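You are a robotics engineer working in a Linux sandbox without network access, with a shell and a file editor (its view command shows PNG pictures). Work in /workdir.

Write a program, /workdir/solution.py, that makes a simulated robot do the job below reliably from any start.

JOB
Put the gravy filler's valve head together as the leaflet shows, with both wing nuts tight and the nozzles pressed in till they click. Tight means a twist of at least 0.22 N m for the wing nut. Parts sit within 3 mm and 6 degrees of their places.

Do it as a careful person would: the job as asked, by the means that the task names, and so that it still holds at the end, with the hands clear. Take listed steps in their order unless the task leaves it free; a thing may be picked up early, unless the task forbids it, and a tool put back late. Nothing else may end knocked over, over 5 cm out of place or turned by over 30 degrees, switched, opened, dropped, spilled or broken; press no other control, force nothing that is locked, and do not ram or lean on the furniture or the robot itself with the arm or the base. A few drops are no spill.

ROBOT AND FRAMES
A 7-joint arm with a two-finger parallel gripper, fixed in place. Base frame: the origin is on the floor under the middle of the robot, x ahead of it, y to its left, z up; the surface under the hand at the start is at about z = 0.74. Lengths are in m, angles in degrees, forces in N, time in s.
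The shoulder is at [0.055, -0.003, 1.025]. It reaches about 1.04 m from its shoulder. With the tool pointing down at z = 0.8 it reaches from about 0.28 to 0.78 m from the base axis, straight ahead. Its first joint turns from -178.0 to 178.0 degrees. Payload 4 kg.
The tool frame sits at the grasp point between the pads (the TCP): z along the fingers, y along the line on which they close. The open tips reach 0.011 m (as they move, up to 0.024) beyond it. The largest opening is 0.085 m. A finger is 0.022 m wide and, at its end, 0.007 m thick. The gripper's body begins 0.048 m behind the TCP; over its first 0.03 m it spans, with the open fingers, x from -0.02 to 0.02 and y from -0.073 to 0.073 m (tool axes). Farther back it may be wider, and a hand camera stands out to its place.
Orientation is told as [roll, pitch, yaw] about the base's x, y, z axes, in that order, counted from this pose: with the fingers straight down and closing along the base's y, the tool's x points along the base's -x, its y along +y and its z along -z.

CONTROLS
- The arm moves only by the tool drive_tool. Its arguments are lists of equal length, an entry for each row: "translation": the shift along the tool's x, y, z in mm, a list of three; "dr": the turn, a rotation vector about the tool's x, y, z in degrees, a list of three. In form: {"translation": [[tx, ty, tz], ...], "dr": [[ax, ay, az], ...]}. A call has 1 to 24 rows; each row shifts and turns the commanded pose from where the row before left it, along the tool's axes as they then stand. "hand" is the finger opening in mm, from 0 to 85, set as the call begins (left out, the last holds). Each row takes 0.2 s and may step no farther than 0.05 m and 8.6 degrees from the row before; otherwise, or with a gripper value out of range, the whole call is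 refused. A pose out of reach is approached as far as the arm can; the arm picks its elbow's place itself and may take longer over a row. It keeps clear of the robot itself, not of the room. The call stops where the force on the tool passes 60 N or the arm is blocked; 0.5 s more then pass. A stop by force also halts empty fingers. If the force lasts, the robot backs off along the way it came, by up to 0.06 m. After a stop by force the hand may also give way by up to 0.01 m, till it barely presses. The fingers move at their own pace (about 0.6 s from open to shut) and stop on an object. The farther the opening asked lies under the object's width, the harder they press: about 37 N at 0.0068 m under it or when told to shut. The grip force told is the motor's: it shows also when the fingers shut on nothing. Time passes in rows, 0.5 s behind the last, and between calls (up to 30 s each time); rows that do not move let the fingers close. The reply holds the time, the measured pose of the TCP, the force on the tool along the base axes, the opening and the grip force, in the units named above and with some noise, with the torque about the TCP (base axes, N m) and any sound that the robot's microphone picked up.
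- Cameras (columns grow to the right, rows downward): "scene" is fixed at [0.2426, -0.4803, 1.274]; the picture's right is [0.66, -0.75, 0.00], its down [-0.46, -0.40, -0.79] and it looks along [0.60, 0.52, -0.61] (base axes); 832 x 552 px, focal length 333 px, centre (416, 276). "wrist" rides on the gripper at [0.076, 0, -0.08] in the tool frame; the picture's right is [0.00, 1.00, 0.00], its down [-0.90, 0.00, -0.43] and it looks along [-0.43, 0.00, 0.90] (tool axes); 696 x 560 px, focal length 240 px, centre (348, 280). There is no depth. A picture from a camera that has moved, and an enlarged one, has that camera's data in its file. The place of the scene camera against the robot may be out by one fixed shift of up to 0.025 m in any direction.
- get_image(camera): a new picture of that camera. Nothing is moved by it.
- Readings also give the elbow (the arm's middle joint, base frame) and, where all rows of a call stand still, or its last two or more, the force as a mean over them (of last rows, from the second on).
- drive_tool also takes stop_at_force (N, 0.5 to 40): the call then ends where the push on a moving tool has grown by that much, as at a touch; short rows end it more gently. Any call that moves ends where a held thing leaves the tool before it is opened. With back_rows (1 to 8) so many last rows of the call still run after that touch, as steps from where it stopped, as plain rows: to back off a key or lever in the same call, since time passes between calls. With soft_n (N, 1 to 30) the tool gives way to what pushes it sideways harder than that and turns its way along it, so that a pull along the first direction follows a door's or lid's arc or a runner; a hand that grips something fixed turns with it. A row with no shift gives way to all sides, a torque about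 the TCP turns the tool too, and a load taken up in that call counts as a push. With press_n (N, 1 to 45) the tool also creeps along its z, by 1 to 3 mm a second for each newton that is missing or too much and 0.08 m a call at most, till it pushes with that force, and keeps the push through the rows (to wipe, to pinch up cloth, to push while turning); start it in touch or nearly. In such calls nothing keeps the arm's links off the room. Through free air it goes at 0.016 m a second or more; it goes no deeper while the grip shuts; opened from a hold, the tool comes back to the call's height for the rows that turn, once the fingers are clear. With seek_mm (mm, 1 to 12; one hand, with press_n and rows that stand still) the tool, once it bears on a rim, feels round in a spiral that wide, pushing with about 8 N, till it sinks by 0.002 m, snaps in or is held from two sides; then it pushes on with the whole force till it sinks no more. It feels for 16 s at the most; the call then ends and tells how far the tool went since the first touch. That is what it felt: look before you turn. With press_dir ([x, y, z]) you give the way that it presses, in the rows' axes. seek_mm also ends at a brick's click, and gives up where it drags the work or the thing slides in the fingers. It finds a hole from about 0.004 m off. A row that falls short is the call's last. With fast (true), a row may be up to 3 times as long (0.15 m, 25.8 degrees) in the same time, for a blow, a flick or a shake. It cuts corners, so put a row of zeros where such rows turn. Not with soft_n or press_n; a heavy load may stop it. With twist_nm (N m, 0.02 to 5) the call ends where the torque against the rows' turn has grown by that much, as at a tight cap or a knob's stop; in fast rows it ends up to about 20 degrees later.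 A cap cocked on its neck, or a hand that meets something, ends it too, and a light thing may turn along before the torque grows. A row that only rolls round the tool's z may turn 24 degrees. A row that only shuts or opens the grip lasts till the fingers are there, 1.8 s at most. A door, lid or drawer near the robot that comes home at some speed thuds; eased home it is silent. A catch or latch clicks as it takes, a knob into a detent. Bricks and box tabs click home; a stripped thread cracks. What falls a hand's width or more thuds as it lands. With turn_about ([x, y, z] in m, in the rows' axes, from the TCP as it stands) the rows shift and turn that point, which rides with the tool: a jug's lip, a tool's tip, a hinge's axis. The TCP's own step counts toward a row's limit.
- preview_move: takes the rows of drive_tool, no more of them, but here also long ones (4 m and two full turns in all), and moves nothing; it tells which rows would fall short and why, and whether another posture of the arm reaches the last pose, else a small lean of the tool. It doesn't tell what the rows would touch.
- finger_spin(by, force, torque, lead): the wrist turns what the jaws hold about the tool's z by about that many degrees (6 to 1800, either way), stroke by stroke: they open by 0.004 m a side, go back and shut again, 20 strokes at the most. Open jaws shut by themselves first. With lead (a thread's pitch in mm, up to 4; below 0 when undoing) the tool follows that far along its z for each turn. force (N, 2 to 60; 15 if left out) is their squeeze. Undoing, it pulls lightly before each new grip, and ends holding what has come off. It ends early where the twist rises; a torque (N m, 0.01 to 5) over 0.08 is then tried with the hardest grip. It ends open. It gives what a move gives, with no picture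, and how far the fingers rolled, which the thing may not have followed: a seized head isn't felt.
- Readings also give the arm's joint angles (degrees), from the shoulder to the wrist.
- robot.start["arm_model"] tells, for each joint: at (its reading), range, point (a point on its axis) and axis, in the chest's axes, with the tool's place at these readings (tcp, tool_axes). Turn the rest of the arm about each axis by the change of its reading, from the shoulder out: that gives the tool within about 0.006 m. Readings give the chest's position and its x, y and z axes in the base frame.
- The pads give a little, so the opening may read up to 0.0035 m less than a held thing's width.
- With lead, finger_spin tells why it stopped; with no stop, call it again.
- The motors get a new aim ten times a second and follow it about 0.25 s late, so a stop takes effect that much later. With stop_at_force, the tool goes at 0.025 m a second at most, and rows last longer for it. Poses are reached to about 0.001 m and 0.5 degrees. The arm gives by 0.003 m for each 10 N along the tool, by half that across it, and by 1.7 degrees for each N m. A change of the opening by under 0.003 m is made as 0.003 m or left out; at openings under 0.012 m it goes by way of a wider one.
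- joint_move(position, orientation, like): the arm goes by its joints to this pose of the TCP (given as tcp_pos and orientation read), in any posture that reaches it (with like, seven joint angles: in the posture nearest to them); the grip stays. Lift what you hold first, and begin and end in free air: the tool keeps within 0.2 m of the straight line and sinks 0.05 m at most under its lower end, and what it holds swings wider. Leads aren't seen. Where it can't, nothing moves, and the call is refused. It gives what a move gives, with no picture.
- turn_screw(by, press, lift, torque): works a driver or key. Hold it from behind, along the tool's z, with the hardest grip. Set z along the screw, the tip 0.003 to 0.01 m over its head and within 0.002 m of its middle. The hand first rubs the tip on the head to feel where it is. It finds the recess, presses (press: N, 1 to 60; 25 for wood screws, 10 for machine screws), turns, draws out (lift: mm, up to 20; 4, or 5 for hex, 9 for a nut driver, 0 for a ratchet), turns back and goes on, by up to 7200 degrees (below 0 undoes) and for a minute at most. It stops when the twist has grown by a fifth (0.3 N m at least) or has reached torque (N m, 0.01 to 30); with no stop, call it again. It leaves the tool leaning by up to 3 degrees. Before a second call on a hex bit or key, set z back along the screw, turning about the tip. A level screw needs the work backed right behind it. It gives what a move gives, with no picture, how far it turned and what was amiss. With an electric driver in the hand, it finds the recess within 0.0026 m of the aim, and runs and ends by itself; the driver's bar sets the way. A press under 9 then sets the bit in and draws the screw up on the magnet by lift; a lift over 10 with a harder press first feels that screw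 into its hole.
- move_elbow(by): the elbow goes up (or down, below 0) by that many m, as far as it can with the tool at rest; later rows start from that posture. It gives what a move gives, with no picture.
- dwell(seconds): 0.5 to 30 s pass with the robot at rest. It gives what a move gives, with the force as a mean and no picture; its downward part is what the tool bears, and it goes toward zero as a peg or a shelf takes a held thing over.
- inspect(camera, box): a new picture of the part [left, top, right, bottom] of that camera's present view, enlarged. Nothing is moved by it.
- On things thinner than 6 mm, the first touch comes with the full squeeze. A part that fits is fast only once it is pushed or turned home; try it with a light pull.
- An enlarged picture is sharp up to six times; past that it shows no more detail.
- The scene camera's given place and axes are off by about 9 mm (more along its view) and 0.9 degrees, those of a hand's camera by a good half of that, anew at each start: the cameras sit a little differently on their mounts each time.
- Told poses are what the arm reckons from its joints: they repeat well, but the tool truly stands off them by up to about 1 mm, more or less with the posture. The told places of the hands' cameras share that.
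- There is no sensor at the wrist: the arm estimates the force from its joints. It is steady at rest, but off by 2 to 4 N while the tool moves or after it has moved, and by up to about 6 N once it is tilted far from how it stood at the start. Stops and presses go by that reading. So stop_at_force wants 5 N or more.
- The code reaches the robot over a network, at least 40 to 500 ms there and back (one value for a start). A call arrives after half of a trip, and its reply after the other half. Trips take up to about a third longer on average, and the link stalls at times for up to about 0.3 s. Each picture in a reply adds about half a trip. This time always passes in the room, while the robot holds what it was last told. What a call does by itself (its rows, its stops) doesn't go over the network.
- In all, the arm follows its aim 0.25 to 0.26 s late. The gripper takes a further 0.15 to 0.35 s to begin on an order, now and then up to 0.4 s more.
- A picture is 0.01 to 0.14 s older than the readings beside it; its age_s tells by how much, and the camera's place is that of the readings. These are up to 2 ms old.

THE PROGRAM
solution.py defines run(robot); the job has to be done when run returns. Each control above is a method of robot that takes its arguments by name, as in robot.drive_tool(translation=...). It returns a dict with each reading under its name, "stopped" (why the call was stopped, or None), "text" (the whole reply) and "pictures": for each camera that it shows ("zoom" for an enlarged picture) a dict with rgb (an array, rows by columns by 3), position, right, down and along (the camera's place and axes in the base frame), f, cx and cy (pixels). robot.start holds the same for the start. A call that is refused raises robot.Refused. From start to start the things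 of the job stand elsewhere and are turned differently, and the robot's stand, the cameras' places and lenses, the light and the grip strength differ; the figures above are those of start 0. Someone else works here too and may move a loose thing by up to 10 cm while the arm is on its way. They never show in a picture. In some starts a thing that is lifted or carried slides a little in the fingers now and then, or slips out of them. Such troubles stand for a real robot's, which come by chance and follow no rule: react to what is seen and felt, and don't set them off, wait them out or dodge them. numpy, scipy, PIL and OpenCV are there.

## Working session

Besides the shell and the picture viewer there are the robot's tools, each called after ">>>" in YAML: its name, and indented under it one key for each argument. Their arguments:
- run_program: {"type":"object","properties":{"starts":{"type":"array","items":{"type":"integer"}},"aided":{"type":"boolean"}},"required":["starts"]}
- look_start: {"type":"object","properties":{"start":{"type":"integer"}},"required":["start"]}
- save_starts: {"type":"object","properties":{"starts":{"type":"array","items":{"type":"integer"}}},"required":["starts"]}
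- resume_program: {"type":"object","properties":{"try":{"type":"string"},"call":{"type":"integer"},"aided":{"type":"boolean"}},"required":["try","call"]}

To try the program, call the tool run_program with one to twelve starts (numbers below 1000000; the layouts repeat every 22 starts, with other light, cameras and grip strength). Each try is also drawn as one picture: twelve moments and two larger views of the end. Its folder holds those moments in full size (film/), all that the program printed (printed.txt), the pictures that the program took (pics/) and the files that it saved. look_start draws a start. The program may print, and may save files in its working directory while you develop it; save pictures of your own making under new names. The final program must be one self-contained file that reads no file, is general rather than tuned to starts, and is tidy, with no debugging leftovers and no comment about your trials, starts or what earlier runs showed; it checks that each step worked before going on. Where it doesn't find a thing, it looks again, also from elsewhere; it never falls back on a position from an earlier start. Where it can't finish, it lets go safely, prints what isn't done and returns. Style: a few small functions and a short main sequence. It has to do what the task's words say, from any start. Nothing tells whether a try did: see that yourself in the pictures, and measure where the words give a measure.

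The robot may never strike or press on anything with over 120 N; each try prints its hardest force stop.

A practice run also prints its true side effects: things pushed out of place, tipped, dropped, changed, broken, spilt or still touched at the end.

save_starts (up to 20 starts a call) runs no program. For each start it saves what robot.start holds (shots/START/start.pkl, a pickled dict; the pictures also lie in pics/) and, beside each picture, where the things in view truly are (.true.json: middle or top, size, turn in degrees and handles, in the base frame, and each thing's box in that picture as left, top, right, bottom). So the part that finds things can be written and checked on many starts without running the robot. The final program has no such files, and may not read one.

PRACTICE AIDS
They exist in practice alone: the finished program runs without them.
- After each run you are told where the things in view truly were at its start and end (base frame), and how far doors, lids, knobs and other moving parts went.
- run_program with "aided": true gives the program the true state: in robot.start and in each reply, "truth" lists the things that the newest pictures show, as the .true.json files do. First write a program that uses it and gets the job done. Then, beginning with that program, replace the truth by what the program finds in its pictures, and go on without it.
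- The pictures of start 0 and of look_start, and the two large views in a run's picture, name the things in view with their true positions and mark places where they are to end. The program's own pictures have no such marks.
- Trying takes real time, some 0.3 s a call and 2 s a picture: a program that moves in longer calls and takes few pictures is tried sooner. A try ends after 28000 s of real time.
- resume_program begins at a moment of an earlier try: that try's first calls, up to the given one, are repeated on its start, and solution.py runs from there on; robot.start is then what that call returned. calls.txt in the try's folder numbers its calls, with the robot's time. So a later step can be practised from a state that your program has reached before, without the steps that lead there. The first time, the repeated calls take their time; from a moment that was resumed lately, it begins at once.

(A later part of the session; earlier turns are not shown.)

```bash
cd /workdir && cat src/70_plan.py; cat dev/ed.py dev/full.py dev/live.py dev/off.py
```

```text
# ---------------------------------------------------------------- choosing grips

@dataclass(eq=False)
class Grip:
    """The tool's pose in a part's frame."""
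    G: np.ndarray
    kind: Kind
    waist: Waist
    weakness: float = 0.0

    def corners(self):
        """The corners of the barely open hand, in the part's frame."""
        boxes = fingers(self.waist.width, FITS[-1][0]) + PALM
        return np.float32(apply(self.G, [corner for box in boxes for corner in itertools.product(*box)]))


@dataclass(eq=False)
class Stop:
    """One end of a move: the part's pose, the fingers' opening, and what speaks against it."""
    T: np.ndarray = None
    opening: float = 0.0
    cost: float = np.inf


@dataclass(eq=False)
class Move:
    grip: Grip = None
    start: Stop = None
    end: Stop = None
    cost: float = np.inf


@functools.cache
def grips(kind):
    """The grips that put enough of the pads on a waist of the part, and none on a wider place."""
    found = []
    for waist in kind.waists:
        T, tip, half = pose(waist.R, waist.middle), fingertip(waist.width), waist.length / 2
        line, cloud = np.outer(np.arange(0.25 - half, half, 0.5), Z), apply(inv(T), kind.shape.cloud)
        wider = cloud[np.abs(np.abs(cloud[:, 1]) - waist.width / 2 - 8) < 7]
        limit = 0 if kind.round and waist.rough else 90 if kind.reversible else 135 if kind.leans else 45
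        for pitch, roll, aside, depth in itertools.product(
                np.arange(-limit, limit + 1, 7.5), (0, 180)[:1 + waist.rough], (0, -3.5, 3.5, -7, 7, -8.5, 8.5),
                np.arange(4 - half, 14, max(1.5, half / 5))):
            G = pose(turn(Y, pitch) @ DOWN @ turn(Z, roll)) @ pose(p=(aside, 0, depth - tip))
            on_pad, fouls = (np.minimum(11 - np.abs(P[:, 0]), tip - P[:, 2])
                             for P in (apply(inv(G), line), apply(inv(G), wider)))
            covered = 0.5 * np.clip(on_pad / 3, 0, 1).sum()
            if covered > 3.4 and np.all(fouls < -1.5):
                found.append(Grip(T @ G, kind, waist, waist.weakness + 6 / min(covered, 16) + abs(aside) / 20))
    return found


def box_points(boxes, step):
    """Points all over some boxes."""
    grids = [np.stack(np.meshgrid(*(np.linspace(a, b, 2 + int(abs(b - a) / step)) for a, b in box)), -1) for box in boxes]
    return np.concatenate([grid[~ndimage.binary_erosion(np.ones(grid.shape[:3]))] for grid in grids])


@functools.cache
def hand_points(width, stroke):
    """Points all over the hand, as each finger opens from this width by `stroke`; and on the open pads alone."""
    boxes = fingers(width, stroke)
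    return (np.concatenate([box_points(boxes[:4], 4), box_points(boxes[4:] + PALM + FITTINGS, 10)]),
            box_points(fingers(width + 2 * stroke)[:4], 3))


def way_out(T):
    """The most nearly upward direction that runs along the pads."""
    return unit(Z - T[..., :3, 1] * T[..., 2, 1:2])


def strain(tools):
    """How awkward these tool poses are; infinite where the arm can't take them."""
    tilt, cant = np.degrees([np.arccos(np.clip(-tools[..., 2, 2], -1, 1)), np.arcsin(np.clip(tools[..., 2, 1], -1, 1))])
    left, down = np.zeros(tilt.shape), (tilt < 66) & (np.abs(cant) < 47)
    left[down] = slack(tools[down])
    left[left > 0] = np.minimum(left[left > 0], 5 + slack(raised(tools[left > 0], HOVER)))
    return np.where(left > 0, (tilt / 60) ** 2 + (cant / 25) ** 2 + np.clip(1 - left / 15, 0, 1), np.inf)


def awkwardness(choices, poses, relief):
    """For each grip and each pose of its part, the strain; infinite also where a corner of the hand fouls something."""
    G = np.array([grip.G for grip in choices]).reshape(-1, 1, 4, 4)
    costs = np.concatenate([strain(poses @ some) for some in np.array_split(G, 1 + len(G) * len(poses) // 40000)])
    for grip, row in zip(choices, costs):
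        able = np.flatnonzero(row < np.inf)
        row[able[relief.headroom(apply(poses[able], grip.corners)) < 2]] = np.inf
    return costs


def repeats(tools, failures):
    """A cost for tool poses that are like those of tries that failed."""
    return sum(np.clip(2 - apart(tools, T) / 25, 0, 2) for T in failures if gap(tools, T).min() < 50)


def clear(grip, T, stroke, relief):
    """Whether the hand gets to and from a part at T without touching it or anything else."""
    tool, (hand, pads) = T @ grip.G, hand_points(grip.waist.width, stroke)
    out, hand = way_out(tool), apply(tool, hand)
    if any(relief.headroom(hand + far * out) < 2 for far in (0, 12, 28, 50)):
        return False
    swept = apply(grip.G, pads) + np.arange(0, 30, 4)[:, None, None] * (out @ T[:3, :3])
    return not grip.kind.shape.holds(swept, -1).any()


def roomiest(grip, poses, costs, reliefs, limit=99):
    """Of these poses of the part, the best for the grip that leaves the hand clear and costs under `limit`."""
    best = Stop()
    for (stroke, _, cost), relief in zip(FITS, reliefs):
        for i in np.argsort(costs):
            if costs[i] + cost >= min(best.cost, limit):
                break
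            if clear(grip, poses[i], stroke, relief):
                best = Stop(poses[i], grip.waist.width + 2 * stroke, costs[i] + cost)
    return best


def goals(kind, places):
    """Every pose in which such a part fills one of the places, and a cost of nothing for each."""
    turns = spun(np.eye(4), 30, 180 if kind is NUTS else 1)
    poses = np.concatenate([kind.alike(T @ R) for T in places for R in turns])
    return poses, np.zeros(len(poses))


def parking(bench, part, places, reliefs):
    """Poses on free spots or on its stand for a part that has to be taken anew, and what the way on from each costs."""
    kind, options = part.kind, []
    if kind is COVERS:
        return kind.alike(raised(bench.low[-1].T, 18)), np.full(2, 3.0)
    for spot, (tilt, extra) in itertools.product(bench.free_spots(part), kind.parks):
        for T in shifted(kind.postures(tilt)[::2], spot):
            rest = T if tilt > 45 else shifted(pose(turn(Z, heading(T[:3, 0]))) @ kind.postures(0)[0], spot)
            onward = plan(Thing(kind.shape, rest, kind), *goals(kind, places), reliefs, bench.failures)
            options += [(like, 1.5 + extra + min(onward.cost, 9)) for like in kind.alike(T)]
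    return np.array([T for T, _ in options]).reshape(-1, 4, 4), np.array([cost for _, cost in options])


def plan(part, poses, costs, reliefs, failures):
    """The best move of a part to one of the poses, unlike the tries that failed."""
    choices, sources, best = grips(part.kind), part.kind.alike(part.T), Move()
    picks = awkwardness(choices, sources, reliefs[-1]) + np.array([[grip.weakness] for grip in choices])
    picks += repeats(sources @ np.array([grip.G for grip in choices])[:, None], failures)
    usable = np.flatnonzero(picks.min(1) < np.inf)
    puts = awkwardness([choices[i] for i in usable], poses, reliefs[-1]) + costs
    puts[np.ix_(np.array([choices[i].waist.rough for i in usable], bool), costs == 0)] = np.inf
    cheapest = puts.min(1, initial=np.inf)
    for n in np.argsort(picks[usable].min(1) + cheapest):
        grip = choices[usable[n]]
        start = roomiest(grip, sources, picks[usable[n]], reliefs, min(best.cost, 99) - cheapest[n])
        end = roomiest(grip, poses, puts[n], reliefs, min(best.cost, 99) - start.cost)
        if end.cost < np.inf:
            best = Move(grip, start, end, start.cost + end.cost)
    return best


def next_move(bench, part, places):
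    """The best move of a part straight into a place, or else to where it can be taken anew."""
    reliefs = bench.reliefs(part)
    move = plan(part, *goals(part.kind, places), reliefs, bench.failures) if places else Move()
    if move.cost < 5:
        return move
    aside = plan(part, *parking(bench, part, places, reliefs), reliefs, bench.failures)
    return aside if aside.cost < move.cost else move


def drag_shifts(bench, part):
    """Level shifts that are open to a hemmed-in or distant part: those after which it can be taken, else the most freeing."""
    relief, cloud = bench.relief(0, [part, bench.low[-1]] if part.kind is COVERS else [part]), part.cloud[::5]
    reliefs = bench.reliefs(part)
    low, tall = (ndimage.distance_transform_edt(relief.map < cloud[:, 2].min() + height) for height in (3, 35))

    def overlap(shift):
        return np.sum(cloud[:, 2] < relief.height(cloud + shift) - 2)

    def gain(shift):
        cells, far = relief.cells(cloud + shift), np.hypot(*(part.p + shift)[:2])
        return min(low[cells].min(), 30) + min(tall[cells].min(), 80) - 0.5 * max(far, 680)

    def cost(shift):
        T = shifted(part.T, shift)
        T = raised(T, max(0, -reliefs[-1].headroom(apply(T, part.shape.cloud))) * (part.kind is COVERS))
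        return min(plan(Thing(part.shape, T, part.kind), T[None], np.ones(1), reliefs, []).cost, 20) - gain(shift) / 15

    shifts = [shift for far in (20, 40) for shift in polar(far, np.arange(0, 360, 20))
              if all(overlap(share * shift) <= overlap(0) + 2 for share in (0.15, 0.3, 0.6, 1))]
    return sorted(shifts, key=cost)


def drag_plan(bench, part):
    """A pose with the shut fingers behind the part, or else on top of it, and their way from there; or None."""
    own, relief, hand = Relief(bench.table, [part], 2), bench.relief(2, [part]), hand_points(0, 0)[0]
    top, options, best = part.cloud[:, 2].max(), [], (np.inf, None)
    tools = np.array([hand_pose(heading(part.p) + yaw, tilt, np.r_[part.p[:2], top]) @ pose(p=-fingertip(0) * Z)
                      for yaw in range(-135, 136, 15) for tilt in range(-30, 51, 10)])
    for rank, shift in enumerate(drag_shifts(bench, part)[:6]):
        ahead, side = unit(shift), unit(np.cross(Z, shift))
        for back, aside in itertools.product(range(0, 41, 8), (0, -7, 7)):
            poses = shifted(tools, aside * side - back * ahead)
            costs = strain(poses) + repeats(poses, bench.failures) + 0.3 * rank + abs(aside) / 20
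            options += [(cost, T, shift, ahead, side) for cost, T in zip(costs, poses) if cost < np.inf]
    for cost, T, shift, ahead, side in sorted(options, key=first):
        if cost >= best[0]:
            break
        points = apply(T, hand)
        lane = points[np.abs((points - part.p) @ side) < 3]
        if len(lane):
            tip, over = lane[lane[:, 2].argmin()], points[own.height(points) > bench.table]
            way = shift + max((part.p - tip) @ ahead - 14, 0) * ahead
            free = min(relief.headroom(points + share * way) for share in np.linspace(0, 1, 6)) - 3
            drop = min(free, own.headroom(over) + 3 if len(over) else free)
            bite = top - tip[2] + drop
            T, cost = raised(T, -drop), cost + max(14 - bite, 0) / 3
            if bite > 2 and cost < best[0] and (tip - part.p) @ ahead < 2 and min(slack(T), slack(shifted(T, way))) > 0:
                best = cost, (T, way)
    return best[1]
def sub(f,a,b,n=1):
    f='/workdir/'+f; s=open(f).read(); assert s.count(a)>=1,(f,a); open(f,'w').write(s.replace(a,b,n))
def cut(f,a,b,new):
    f='/workdir/'+f; s=open(f).read(); i=s.index(a); j=s.index(b,i) if b else len(s); open(f,'w').write(s[:i]+new+s[j:])
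import sys; sys.path.insert(0,'/workdir/dev')
from live import setup
def run(robot):
    m,r=setup(robot)
    try: m.run(r)
    finally:
        import resource,time; m.say('END cpu',round(time.process_time()),'MB',resource.getrusage(0).ru_maxrss//1024)
"dev harness: runs src with logging wrappers"
import sys,time,pickle,os; sys.path.insert(0,'/workdir/dev')
import numpy as np, cv2
from util import load,draw
from rec import Rec
def setup(robot):
    m=load(); r=Rec(robot); r.truth={}; LOG=open('log.txt','w'); n=[0]
    def say(*a):
        LOG.write(f"c{r.n} "+' '.join(str(np.round(x,2).tolist() if isinstance(x,(np.ndarray,float,np.floating)) else x) for x in a)+'\n'); LOG.flush()
    m.say=say; m.rec=r
    def note(rep):
        for t in rep.get('truth') or []:
            c=1000*np.array(t['centre']); r.truth={k:v for k,v in r.truth.items() if k[0]!=t['name'] or np.linalg.norm(np.array(k[1])-c)>14}; r.truth[(t['name'],tuple(c))]=t
    oi=r.inspect
    def insp(**k):
        rep=oi(**k); note(rep); r.last_truth=rep.get('truth') or []; return rep
    r.inspect=insp
    def true(kind,p):
        L=[t for t in r.last_truth if kind.name in t['name']]
        if not L: return ''
        t=min(L,key=lambda t:np.linalg.norm(1000*np.array(t['centre'])-p)); return f"true{(1000*np.array(t['centre'])-p).round(1).tolist()} t{t['tilt']}"
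    m.true=true
    def wrap(o,name,after):
        f=getattr(o,name)
        def g(*a,**k):
            t=time.process_time(); res=f(*a,**k); after(res,time.process_time()-t,*a); return res
        setattr(o,name,g)
    tilt=lambda T:int(round(float(m.angle(T[:3,2],m.Z)))); down=lambda T:180-tilt(T)
    def snap(tag,view,items):
        n[0]+=1; cv2.imwrite(f'v{n[0]:03d}_{tag}.jpg',draw(view,items)[...,::-1])
    m.snap=snap; last={}
    wrap(m.Camera,'shoot',lambda v,t,*a:last.update(view=v))
    wrap(m,'agreement',lambda s,t,view,shape,T,*a:last.update(fit=(s,shape,T),all=last.get('all',[])[:3]+[s],best=max(last.get('best',(0,)),(s,shape,T),key=m.first)))
    wrap(m,'close_up',lambda v,t,*a:last.update(prev=last.get('cu'),single=last.get('fit',[0])[0],cu=v,best=(0,),all=[]))
    wrap(m.View,'keep_shared',lambda _,t,v,o:last.update(cu=v))
    wrap(m,'review',lambda _,t,b:say(' REVIEWED',len(b.fitted)))
    wrap(m,'calibrate',lambda T,t,*a:say('body',T[:3,3],m.heading(T[:3,0]),a[0].arm.offsets,f'{t:.0f}s'))
    wrap(m.Bench,'__init__',lambda _,t,b,*a:say('bench',f'{t:.0f}s',[round(x.score,2) for x in (b.leaflet,*b.low)],[(p.kind.name[:3],round(p.score,2)) for k in (*m.SMALL_PARTS,m.COVERS) for p in m.best_first(b.loose) if p.kind is k]))
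    def found(p,t,b,k): say('FIND',k.name,p.p.round(),'t',tilt(p.T),'s',p.score,true(k,p.p),f'{t:.0f}s'); snap('find',last['view'],[(q.shape,q.T,(0,255,0) if q is p else (255,0,255)) for q in b.loose if m.spacing(q.p,p.p)<110]+[(q.shape,q.T,(0,255,255)) for q in b.low])
    wrap(m.Bench,'find',found)
    def planned(x,t,*a): say(' plan',None) if x.grip is None else say(' plan w',x.grip.waist.width,'tilts',down(x.start.T@x.grip.G),down(x.end.T@x.grip.G),'open',x.start.opening,x.end.opening,'cost',x.start.cost,x.end.cost,'to',x.end.T[:3,3].round(),tilt(x.end.T),f'{t:.0f}s')
    wrap(m,'next_move',planned)
    def took(h,t,b,g,st):
        s,shape,T=last['fit']; say(' take',h is not None,'agree',s,'moved',T[:3,3]-st.T[:3,3],'w',b.arm.width); snap('take',last['cu'],[(shape,T)])
    wrap(m,'take',took)
    def inh(h,t,cam,k,h0):
        s,shape,T=last['best']; say('   scores first',last.get('single'),'nominal',last['all'][0],'best',s); pickle.dump((h0,k.name),open(f'hold{r.n}.pkl','wb')); seen=m.inv(last['cu'].tool)@T; v=m.Rotation.from_matrix(seen[:3,:3]@h0[:3,:3].T).as_rotvec(degrees=True)
        tr=[x for x in r.last_truth if k.name in x['name']]; e=min((m.apply(m.inv(last['cu'].tool),1000*np.array(x['centre']))-h0[:3,3] for x in tr),key=np.linalg.norm,default=np.zeros(0))
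        say(' hand',h is not None,'agree',s,'d',(seen-h0)[:3,3].round(1),'pitch',round(v[1],1),'true',e.round(1)); snap('hand',last['cu'],[(shape,T)])
    wrap(m,'in_hand',inh)
    wrap(m,'insert',lambda ok,t,b,k,h,e:say(' insert',ok,((b.arm.T@h)[:3,3]-e.T[:3,3]).round(1),b.arm.reply['contact_force'],'SEEK' if 'feel' in b.arm.reply['text'] or 'first touch' in b.arm.reply['text'] else ''))
    def inp(ok,t,b,k,T):
        s,shape,S=last['fit']; say(' placed',ok,'agree',s,(S-T)[:3,3].round(1),true(k,T[:3,3])); snap('placed',last['cu'],[(shape,S)])
    wrap(m,'in_place',inp)
    wrap(m,'set_down',lambda ok,t,b,h,e:say(' set down',ok))
    wrap(m,'drag_plan',lambda x,t,*a:say(' DRAG',None if x is None else (down(x[0]),x[1].round().tolist()),f'{t:.0f}s'))
    wrap(m.Arm,'travel',lambda st,t,a,*r_:say(' TRAVEL STOP',st,a.T[:3,3].round()) if st else None)
    wrap(m.Arm,'jump',lambda st,t,a,*r_:say(' jump'))
    wrap(m.Bench,'sweep',lambda st,t,b,tile,*r_:say(' sweep',tile) if len(b.fitted) or b.failures else None)
    def gauged(g,t,b,nut): say(' gauge',g,'at',(nut.p-b.table*m.Z).round(1),'yaw',round(m.heading(nut.T[:3,0])%180),true(m.NUTS,nut.p),true(m.COVERS,[p for p in b.fitted if p.kind is m.COVERS][0].p)); snap('gauge',last['view'],[(nut.shape,nut.T)])
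    wrap(m,'gauge',gauged)
    wrap(m,'screw',lambda ok,t,a,nut,d,p:say(' screw',round(d),ok,'yaw',round(m.heading(nut.T[:3,0])%180)))
    wrap(m,'press',lambda ok,t,b,n:say(' press',n.fast,b.arm.clicks))
    def save(_,t,b,*a):
        pickle.dump(dict(error=b.camera.error,offsets=b.arm.offsets,mount=b.camera.mount,count=b.camera.count,body=b.body.T,leaflet=b.leaflet.T,low=[x.T for x in b.low],aim=b.arm.aim,failures=b.failures,
            loose=[(p.kind.name,p.T,p.score) for p in b.loose],fitted=[(p.kind.name,p.T,p.score,p.fast) for p in b.fitted]),open(f'state{r.n+r.n0}.pkl','wb'))
    r.n0=0; of=m.Bench.find; m.Bench.find=lambda b,k:(save(0,0,b),of(b,k))[1]; wrap(m,'run_down',save); wrap(m.Bench,'__init__',save)
    return m,r
def restore(m,r,path):
    D=pickle.load(open(path,'rb')); arm=m.Arm(r); arm.aim=D['aim']; arm.offsets=D.get('offsets',np.zeros(7)); cam=object.__new__(m.Camera)
    st=pickle.load(open('/workdir/shots/0/start.pkl','rb')); import json,glob
    d=os.path.dirname(path); js=sorted(glob.glob(d+'/pics/000_wrist.json')); p=json.load(open(js[0])); p['rgb']=st['pictures']['wrist']['rgb']
    cam.arm=arm; cam.whole=m.View(p); cam.error,cam.mount,cam.count=D['error'],D['mount'],D['count']
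    b=object.__new__(m.Bench); K={k.name:k for k in (*m.SMALL_PARTS,m.COVERS)}; Th=m.Thing
    b.camera,b.arm,b.body,b.table=cam,arm,Th(m.BODY,D['body']),D['body'][2,3]; b.leaflet=Th(m.LEAFLET,D['leaflet'])
    b.low=[Th(s,T) for s,T in zip((*m.BOARDS,m.MOUNTING,m.REST),D['low'])]; b.last_seen,b.failures={},D['failures']
    b.loose,b.fitted=([Th(K[n].shape,T,K[n],*s) for n,T,*s in D[k]] for k in ('loose','fitted'))
    return b
import sys; sys.path.insert(0,'/workdir/dev')
from util import *
import live
m=load(); globals().update({k:v for k,v in m.__dict__.items() if not k.startswith('__')})
def state(path):
    st=pickle.load(open('/workdir/shots/0/start.pkl','rb'))
    return live.restore(m,types.SimpleNamespace(start=st),'/workdir/runs/'+path+'.pkl')
import re
def shots(run,b):
    "call number -> function giving the View"
    d='/workdir/runs/'+run; L=open(d+'/trace.txt').read().splitlines(); fs=sorted(glob.glob(d+'/pics/*_zoom.json'),key=lambda f:int(os.path.basename(f).split('_')[0])); out={}; w=85
    calls=[]
    for l in L:
        x=re.search(r'\] w([\d.]+) g.*? q(\[.*?\])',l)
        if x: w=float(x.group(1)); q=np.array(eval(x.group(2)),float)
        if ' inspect ' in l: calls.append((int(l.split()[0]),q,w))
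    def get(f,q,w):
        p=json.load(open(f)); p['rgb']=cv2.imread(f[:-5]+'.png')[...,::-1].copy(); return b.camera.view(p,q,w)
    return {n:(lambda f=f,q=q,w=w:get(f,q,w)) for (n,q,w),f in zip(calls,fs)}
def first_state(run): return run+'/'+min((os.path.basename(f)[:-4] for f in glob.glob(f'/workdir/runs/{run}/state*.pkl')),key=lambda s:int(s[5:]))
```

```bash
cd /workdir && cat dev/t_plan.py dev/t_bench.py dev/mkplaced.py; ls runs | tail -30; cat runs/024_start59/log.txt | head -120
```

```text
import sys; sys.path.insert(0,'/workdir/dev')
from util import *
m=load(); globals().update({k:v for k,v in m.__dict__.items() if not k.startswith('__')})
K={k.name:k for k in SMALL_PARTS}
def bench(s):
    F=furniture(m,s); b=object.__new__(Bench); b.body=F[0]; b.table=F[0].T[2,3]; b.leaflet=F[1]; b.low=[F[4],F[5],F[3],F[6]]; b.fitted=[]; b.failures=[]
    L=[Thing(K[n].shape,T,K[n],sc) for n,T,sc in pickle.load(open(f'/tmp/close{s}.pkl','rb'))]
    for k in SMALL_PARTS:
        for n,T,sc in pickle.load(open(f'/tmp/survey{s}.pkl','rb')):
            if n==k.name and sum(p.kind is k for p in L)<(2 if k is NUTS else 3) and all(spacing(p.p,T[:3,3])>15 for p in L): L.append(Thing(k.shape,T,k,sc))
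    b.loose=L+[Thing(COVER,F[2].T,COVERS)]; return b
if __name__=='__main__':
  print([len(grips(k)) for k in (*SMALL_PARTS,COVERS)])
  for s in map(int,sys.argv[2:]):
    b=bench(s); line=''; t=time.time()
    for kind,xs,h in [(x.kind,x.xs,x.height) for x in LEAFLET_STEPS]:
        places=[b.body.T@pose(p=(x,0,h)) for x in xs]
        for part in [p for p in b.loose if p.kind is kind]:
            goal=None
            for n in range(4):
                r=next_move(b,part,places); tl=round(angle(part.T[:3,2],Z))
                if r.grip is None:
                    w=drag_plan(b,part); line+=f' [{kind.name[:3]} t{tl} r{np.hypot(*part.p[:2]):.0f} {"NONE" if w is None else "drag"+str(w[1][:2].round())}]'
                    if w is None: break
                    part.T=shifted(part.T,w[1]); continue
                g,a,e=r.grip,r.start,r.end; goal=[P for P in places if gap(P,e.T)<1]; c=a.cost if not goal else r.cost
                ta,te=angle(-(a.T@g.G)[:3,2],Z),angle(-(e.T@g.G)[:3,2],Z); t2=angle(e.T[:3,2],Z)%179
                if not goal or c>4: line+=f" {kind.name[:3]} {c:.1f}"+('' if goal else 'u' if t2<2 else 'r' if t2<30 else 'L')+(f"(t{tl} w{g.waist.width:.0f} {ta:.0f}/{te:.0f} o{a.opening-g.waist.width:.0f}/{e.opening-g.waist.width:.0f})" if c>3.5 else '')
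                part.T=e.T
                if goal: break
                if kind is NUTS and t2>80: part.T=raised(e.T@pose(turn(Z,17)),0)
                if kind is NUTS and 2<t2<30: part.T=shifted(pose(turn(Z,heading(e.T[:3,0])))@kind.postures(0)[0],np.r_[e.T[:2,3],b.table])
            else: line+=' LOOP'
            places=[P for P in places if P is not (goal[0] if goal else places[0])]
            b.loose.remove(part); b.fitted.append(part) if goal else None
    print(s,f'{time.time()-t:.0f}s',line,flush=True)
"replay Bench.__init__ on the recorded pictures"
from t_look import *
def replay(run,sweeps=True):
    b0=state(first_state(run)); S=shots(run,b0); n=int(re.search(r'c(\d+) body',open(f'/workdir/runs/{run}/log.txt').read()).group(1))
    body=b0.body.T; r=[v for k,v in R.items() if k.split('_')[1]==run.split('_')[1]]
    if r and not b0.arm.offsets.any(): b0.camera.error,b0.arm.offsets,body=r[0]['error'],r[0]['offsets'],r[0]['body']
    it=iter(sorted(k for k in S if k>n)); cam=b0.camera; cam.arm.travel=lambda *a,**k:None; cam.shoot=lambda *a:S[next(it)]()
    m.Bench.sweep=SW if sweeps else lambda *a:None
    return b0,m.Bench(cam,body)
SW=m.Bench.sweep
ALL={}
for d in sorted(glob.glob('/workdir/runs/02[034]_*/log.txt')): ALL[d.split('start')[1]]=d.split('/')[3]
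ALL=list(ALL.values())
if __name__=='__main__':
  for run in ALL:
    b0,b=replay(run,False); c=[[p for p in x.loose if p.kind is COVERS][0] for x in (b0,b)]
    print(run,[round(float(gap(x.T,y.T)),1) for x,y in zip((b0.leaflet,*b0.low,c[0]),(b.leaflet,*b.low,c[1]))],[round(x.score,2) for x in (b.leaflet,*b.low,c[1])],flush=True)
from off import *
R=pickle.load(open('/workdir/dev/recal.pkl','rb')); K={k.name:k for k in (*SMALL_PARTS,COVERS)}
def recal(run):
    b=state(first_state(run)); r=[v for k,v in R.items() if k.split('_')[1]==run.split('_')[1]][0]
    b.old=b.body.T; b.camera.error,b.arm.offsets,b.body.T,b.table=r['error'],r['offsets'],r['body'],r['body'][2,3]; return b
def events(run):
    "(kind, place x, tag, [calls], ok)"
    L=open(f'/workdir/runs/{run}/log.txt').read().splitlines(); b=recal(run); S=shots(run,b); ks=sorted(S); out=[]
    for i,l in enumerate(L):
        c=int(l.split()[0][1:]); last=lambda n:[k for k in ks if k<=c][-n:]
        if 'FIND' in l: k=re.search(r'FIND ([a-z ]+) \[',l).group(1)
        x=re.search(r' to (\[.*?\])',l)
        if x: u=apply(inv(b.old),eval(x.group(1)))[0]; u=min((*POCKETS,*STUDS),key=lambda v:abs(v-u))
        x=re.search(r'placed (\w+) agree ([\d.]+) (\[.*?\]) ?(?:true(\[.*?\]) t(\d+))?',l)
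        if x and L[i-1].split()[1] in ('insert','PROBE'):
            tr=np.linalg.norm(eval(x.group(4))) if x.group(4) else None
            ok=tr<7 if tr is not None and (tr<45 or k!='nozzle') else float(x.group(2))>0.285
            out.append((k,u,'letgo' if L[i-1].split()[1]=='insert' else 'top',last(1),ok))
        if 'relook' in l: out.append((k,u,'stereo',last(2),out[-1][4]))
    return b,S,out
H={s.kind:s.height for s in LEAFLET_STEPS}; H[NOZZLES]=120
NEXT={SEATS:POPPETS,POPPETS:SPRINGS,SPRINGS:TUBES}
def cases(runs):
    for run in runs:
        b,S,ev=events(run); filled=collections.defaultdict(set)
        for k,u,tag,calls,ok in ev:
            kind=K[k]; views=[S[c]() for c in calls]; at=lambda kind,u:b.body.T@pose(p=(u,0,H[kind]))
            if ok: filled[kind].add(u)
            yield run,calls,kind,tag,views,at(kind,u),ok
            if ok and kind in NEXT: yield run,calls,NEXT[kind],tag,views,at(NEXT[kind],u),False
            if tag=='stereo' and kind is not COVERS:
                for w in set(STUDS if kind is NUTS else POCKETS)-filled[kind]-{u}:
                    if all(v.sees(at(kind,w)[None,:3,3])[0] for v in views): yield run,calls,kind,tag,views,at(kind,w),False
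RUNS=[os.path.basename(d) for d in sorted(glob.glob('/workdir/runs/024_*'))]
if __name__=='__main__':
    D=collections.defaultdict(list)
    for run,calls,kind,tag,views,T,ok in cases(RUNS):
        seen=refine(views,kind.shape,T,(2,1.3,0.9,0.6),(1,1,5,300,300,100))
        a=np.mean([agreement(v,kind.shape,seen) for v in views]); l=likeness(views,kind,seen)
        D[kind.name,tag,bool(ok)].append((a,l,gap(seen,T),angle(seen[:3,2],Z),run[9:],calls[-1]))
    for key in sorted(D):
        v=np.array([x[:4] for x in D[key]]); w=(min if key[2] else max)(D[key],key=first)
        print(f'{str(key):36s}',len(v),*(np.percentile(v[:,i],[0,10,50,90,100]).round(2) for i in range(2)),v[:,2].max().round(1),v[:,3].max().round(1),w[4:])
020_start0
020_start1
020_start10
020_start11
020_start3
020_start9
021_start1
022_start1
023_start26
023_start29
023_start30
023_start31
023_start34
023_start36
023_start39
023_start42
023_start44
023_start46
024_start26
024_start31
024_start36
024_start42
024_start47
024_start49
024_start50
024_start54
024_start55
024_start57
024_start59
024_start60
c1  jump
c31 body [548.75, -48.65, 741.17] -89.97 12s
c115 bench 49s [0.76, 0.86, 0.84, 1.0, 0.71] [('val', 0.7), ('val', 0.66), ('val', 0.62), ('pop', 0.56), ('pop', 0.54), ('pop', 0.48), ('pop', 0.35), ('pop', 0.34), ('pop', 0.32), ('pop', 0.29), ('pop', 0.28), ('pop', 0.28), ('pop', 0.27), ('spr', 0.71), ('spr', 0.71), ('spr', 0.54), ('spr', 0.48), ('sig', 0.85), ('sig', 0.63), ('sig', 0.52), ('sig', 0.43), ('sig', 0.4), ('sig', 0.38), ('sig', 0.34), ('sig', 0.34), ('sig', 0.33), ('sig', 0.33), ('sig', 0.31), ('sig', 0.28), ('sig', 0.27), ('sig', 0.26), ('sig', 0.26), ('win', 0.62), ('win', 0.56), ('win', 0.37), ('win', 0.35), ('win', 0.33), ('win', 0.32), ('win', 0.31), ('win', 0.3), ('win', 0.3), ('win',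 0.27), ('noz', 0.63), ('noz', 0.52), ('noz', 0.35), ('cov', 0.75)]
c124 FIND cover [688.0, -5.0, 759.0] t 0 s 0.75 true[1.4, -1.6, -1.2] t0 7s
c130 FIND valve seat [790.0, 309.0, 752.0] t 0 s 0.74 true[1.2, -1.0, -1.2] t0 2s
c130  plan w 30 tilts 15 15 open 42 42 cost 1.43 0.06 to [549.0, 7.0, 782.0] 0 1s
c138  take True agree 0.81 moved [-0.15, -0.22, 0.02] w 30.0
c146    scores first 0.85 nominal 0.8 best 0.8
c146  hand True agree 0.8 d [-0.4, -0.6, -0.3] pitch 0.1 true [19.0, 15.2, -24.7]
c149  insert True [0.3, -0.8, 0.5] [0.9, -0.3, 0.2] SEEK
c154  placed True agree 0.82 [-0.5, -0.4, 0.0] true[1.3, -1.4, -1.2] t0
c157  placed True agree 0.79 [-0.4, 0.2, 0.0] true[1.3, -1.4, -1.2] t0
c157  REVIEWED 1
c163 FIND valve seat [459.0, 321.0, 752.0] t 0 s 0.8 true[1.5, -0.8, -1.2] t0 2s
c163  plan w 30 tilts 0 0 open 42 42 cost 0.92 0.0 to [549.0, -49.0, 782.0] 0 0s
c171  take True agree 0.69 moved [0.41, 0.09, 0.02] w 29.5
c180    scores first 0.89 nominal 0.87 best 0.87
c180  hand True agree 0.87 d [0.0, -0.8, 0.1] pitch -0.1 true [13.3, 15.1, -28.6]
c182  insert True [0.6, -1.4, -0.0] [0.3, -1.8, 2.8] 
c187  placed True agree 0.75 [-0.2, -0.3, 0.0] true[1.3, -1.4, -1.2] t0
c187 PROBE valve seat
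c190  placed True agree 0.85 [-0.0, 0.5, 0.0] true[1.3, -1.4, -1.2] t0
c196   relook []
c202 FIND valve seat [564.0, 222.0, 770.0] t 0 s 0.81 true[1.4, -0.8, -1.2] t0 2s
c202  plan w 30 tilts 0 0 open 42 42 cost 0.92 0.0 to [549.0, -105.0, 782.0] 0 0s
c210  take True agree 0.85 moved [-0.12, 0.03, 0.01] w 29.5
c218    scores first 0.88 nominal 0.39 best 0.39
c218  hand True agree 0.39 d [0.1, -0.7, 0.1] pitch 0.7 true [12.4, 15.4, -29.0]
c220  insert True [0.2, -0.9, -0.0] [-1.0, -2.8, 1.5] 
c225  placed True agree 0.73 [-0.3, -0.1, 0.0] true[1.2, -1.4, -1.2] t0
c231 FIND poppet [431.0, 95.0, 760.0] t 0 s 0.69 true[1.6, -1.0, -1.2] t0 4s
c231  plan w 24 tilts 0 0 open 36 36 cost 1.09 0.0 to [549.0, 7.0, 798.0] 0 1s
c239  take True agree 0.72 moved [0.15, 0.28, 0.01] w 23.5
c248    scores first 0.69 nominal 0.61 best 0.61
c248  hand True agree 0.61 d [0.5, -0.7, 0.3] pitch 0.4 true [12.9, 16.7, -29.3]
c250  insert True [0.3, -0.9, -0.2] [-1.2, -0.9, 1.9] 
c255  placed True agree 0.78 [-0.6, 0.3, -0.0] true[1.3, -0.4, -1.2] t0
c261 FIND poppet [611.0, 52.0, 760.0] t 0 s 0.68 true[1.2, -0.9, -1.2] t0 3s
c261  plan w 24 tilts 0 0 open 36 36 cost 1.09 0.0 to [549.0, -49.0, 798.0] 0 1s
c269  take True agree 0.75 moved [0.14, 0.13, -0.0] w 24.0
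c277    scores first 0.71 nominal 0.64 best 0.64
c277  hand True agree 0.64 d [0.3, -0.6, 0.2] pitch 0.3 true [12.5, 15.7, -28.6]
c280  insert True [-1.2, -0.5, 0.0] [4.7, -8.5, 8.3] SEEK
c285  placed True agree 0.75 [-1.0, -0.1, 0.0] true[0.3, -0.4, -1.2] t0
c285 PROBE poppet
c288  placed True agree 0.74 [-0.5, 0.8, 0.0] true[0.3, -0.4, -1.2] t0
c294   relook []
c300 FIND poppet [646.0, 436.0, 760.0] t 0 s 0.66 true[1.5, -0.6, -1.2] t0 1s
c300  plan w 10 tilts 7 8 open 22 22 cost 1.27 0.02 to [549.0, -105.0, 798.0] 0 1s
c308  take True agree 0.48 moved [0.29, 0.12, 0.01] w 10.0
c317    scores first 0.62 nominal 0.56 best 0.56
c317  hand True agree 0.56 d [0.4, -0.5, 0.3] pitch 0.3 true [9.2, 16.6, -28.8]
c319  insert True [-0.2, -0.8, 0.5] [-2.5, 1.7, 4.9] 
c324  placed True agree 0.41 [-0.3, -0.5, 0.1] true[0.2, -2.4, -1.2] t0
c330 FIND spring [715.0, 219.0, 772.0] t 0 s 0.67 true[1.2, -0.8, -0.6] t0 2s
c330  plan w 17.4 tilts 0 0 open 29.4 29.4 cost 0.82 0.0 to [549.0, 7.0, 816.0] 0 1s
c338  take True agree 0.66 moved [0.09, -0.01, -0.01] w 17.5
c347    scores first 0.71 nominal 0.63 best 0.74
c347  hand True agree 0.74 d [0.4, -0.2, -3.7] pitch -25.4 true [9.1, 18.2, -29.2]
c349  insert False [0.1, -0.2, 19.4] [-1.0, 0.1, -0.1] 
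c356  set down True
c360  placed True agree 0.78 [-0.7, -0.6, 0.0] true[0.2, -2.4, -1.2] t0
c363  placed True agree 0.76 [-0.7, 0.8, 0.1] true[0.3, -0.4, -1.2] t0
c366  placed True agree 0.75 [-0.0, 0.6, 0.0] true[1.3, -0.4, -1.2] t0
c366  REVIEWED 6
c372 FIND spring [483.0, 231.0, 754.0] t 0 s 0.67 true[1.0, -0.9, -0.6] t0 2s
c372  plan w 17.4 tilts 0 0 open 29.4 29.4 cost 0.82 0.0 to [549.0, 7.0, 816.0] 0 1s
c381  take False agree 0.69 moved [-0.03, -0.0, 0.0] w 29.3
c387 FIND spring [396.0, 372.0, 754.0] t 0 s 0.69 true[2.4, 0.2, -0.6] t0 1s
c387  plan w 17.4 tilts 0 0 open 29.4 29.4 cost 0.82 0.0 to [549.0, 7.0, 816.0] 0 1s
c395  take True agree 0.59 moved [-0.02, 0.05, 0.0] w 17.5
c403    scores first 0.56 nominal 0.53 best 0.74
c403  hand True agree 0.74 d [4.4, -0.0, -4.4] pitch -25.5 true [8.6, 18.3, -28.9]
c405  insert False [0.6, -1.0, 21.6] [0.5, 0.5, 1.8] 
c412  set down True
c416  placed True agree 0.81 [-0.8, -0.6, 0.1] true[0.2, -2.4, -1.2] t0
c419  placed True agree 0.73 [-0.5, 0.7, 0.0] true[0.3, -0.4, -1.2] t0
c422  placed True agree 0.75 [0.0, 0.5, 0.0] true[1.3, -0.4, -1.2] t0
c422  REVIEWED 6
c428 FIND spring [396.0, 373.0, 754.0] t 0 s 0.64 true[0.7, -0.9, -0.6] t0 1s
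c428  plan w 17.4 tilts 0 0 open 29.4 29.4 cost 0.82 0.0 to [549.0, 7.0, 816.0] 0 1s
c437  take True agree 0.56 moved [0.04, -0.03, 0.0] w 17.3
c445    scores first 0.64 nominal 0.63 best 0.75
c445  hand True agree 0.75 d [-5.3, -0.2, 7.8] pitch -12.1 true [6.9, 19.2, -29.6]
c448  insert True [-1.5, -1.4, -9.0] [-1.0, 0.0, 1.8] SEEK
c453  placed True agree 0.49 [-0.2, -0.1, -0.0] true[-0.7, -0.4, -0.8] t0
c456  placed True agree 0.69 [-0.1, 0.3, 0.0] true[-0.7, -0.4, -0.8] t0
c459  placed True agree 0.81 [-1.0, -0.6, 0.1] true[0.2, -2.4, -1.2] t0
c462  placed True agree 0.75 [-0.7, 0.7, 0.1] true[0.3, -0.4, -1.2] t0
c462  REVIEWED 7
c468 FIND spring [752.0, 48.0, 754.0] t 0 s 0.65 true[1.4, -1.4, -0.6] t0 1s
c468  plan w 17.4 tilts 0 0 open 29.4 29.4 cost 0.82 0.0 to [549.0, -49.0, 816.0] 0 1s
c476  take True agree 0.64 moved [0.08, -0.02, -0.01] w 17.3
c485    scores first 0.61 nominal 0.63 best 0.75
c485  hand True agree 0.75 d [-4.8, -0.2, 8.1] pitch -1.9 true [8.6, 19.0, -29.6]
c488  insert True [-1.2, 1.4, -7.4] [-1.0, -0.9, 1.3] SEEK
c493  placed True agree 0.53 [0.1, 0.1, -0.0] true[1.3, -3.4, -0.8] t0
c493 PROBE spring
c496  placed True agree 0.58 [0.0, -0.0, -0.0] true[1.3, -3.4, -0.8] t0
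c502   relook []
c505  placed True agree 0.56 [0.1, 0.0, -0.0] true[1.3, -3.4, -0.8] t0
c508  placed True agree 0.64 [0.0, 0.3, -0.0] true[-0.7, -0.4, -0.8] t0
c511  placed True agree 0.79 [-0.9, -0.6, 0.1] true[0.2, -2.4, -1.2] t0
c511  REVIEWED 8
c526  sweep [-285, -30, 15]
c529  sweep [-285, -190, 15]
c535 FIND spring [412.0, 175.0, 754.0] t 0 s 0.65 true[0.9, 0.1, -0.6] t0 17s
c535  plan w 17.4 tilts 0 0 open 29.4 29.4 cost 0.82 0.0 to [549.0, -105.0, 816.0] 0 1s
c543  take True agree 0.62 moved [0.05, 0.01, -0.0] w 18.0
c552    scores first 0.59 nominal 0.56 best 0.72
c552  hand True agree 0.72 d [-4.8, -0.3, 4.1] pitch -26.7 true [8.1, 19.1, -29.7]
c555  insert True [-4.0, 15.0, -17.4] [0.0, 0.2, 3.1] SEEK
c560  placed True agree 0.27 [0.1, -0.6, 0.0] true[-5.8, 23.6, -22.8] t0
c563  placed False agree 0.13 [-0.4, 0.1, 0.0] true[-5.8, 23.6, -22.8] t0
c566  placed True agree 0.54 [0.0, -0.0, -0.0] true[1.3, -3.4, -0.8] t0
c569  placed True agree 0.62 [-0.1, 0.5, 0.0] true[-0.7, -0.4, -0.8] t0
c572  placed True agree 0.79 [0.4, -0.7, -0.0] true[1.2, -2.4, -1.2] t0
c572  REVIEWED 8
c584 FIND spring [542.0, -80.0, 794.0] t 0 s 0.51 true[0.9, -1.3, -0.6] t0 4s
c584  plan w 17.4 tilts 0 0 open 25.4 29.4 cost 1.32 0.0 to [549.0, -105.0, 816.0] 0 0s
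```

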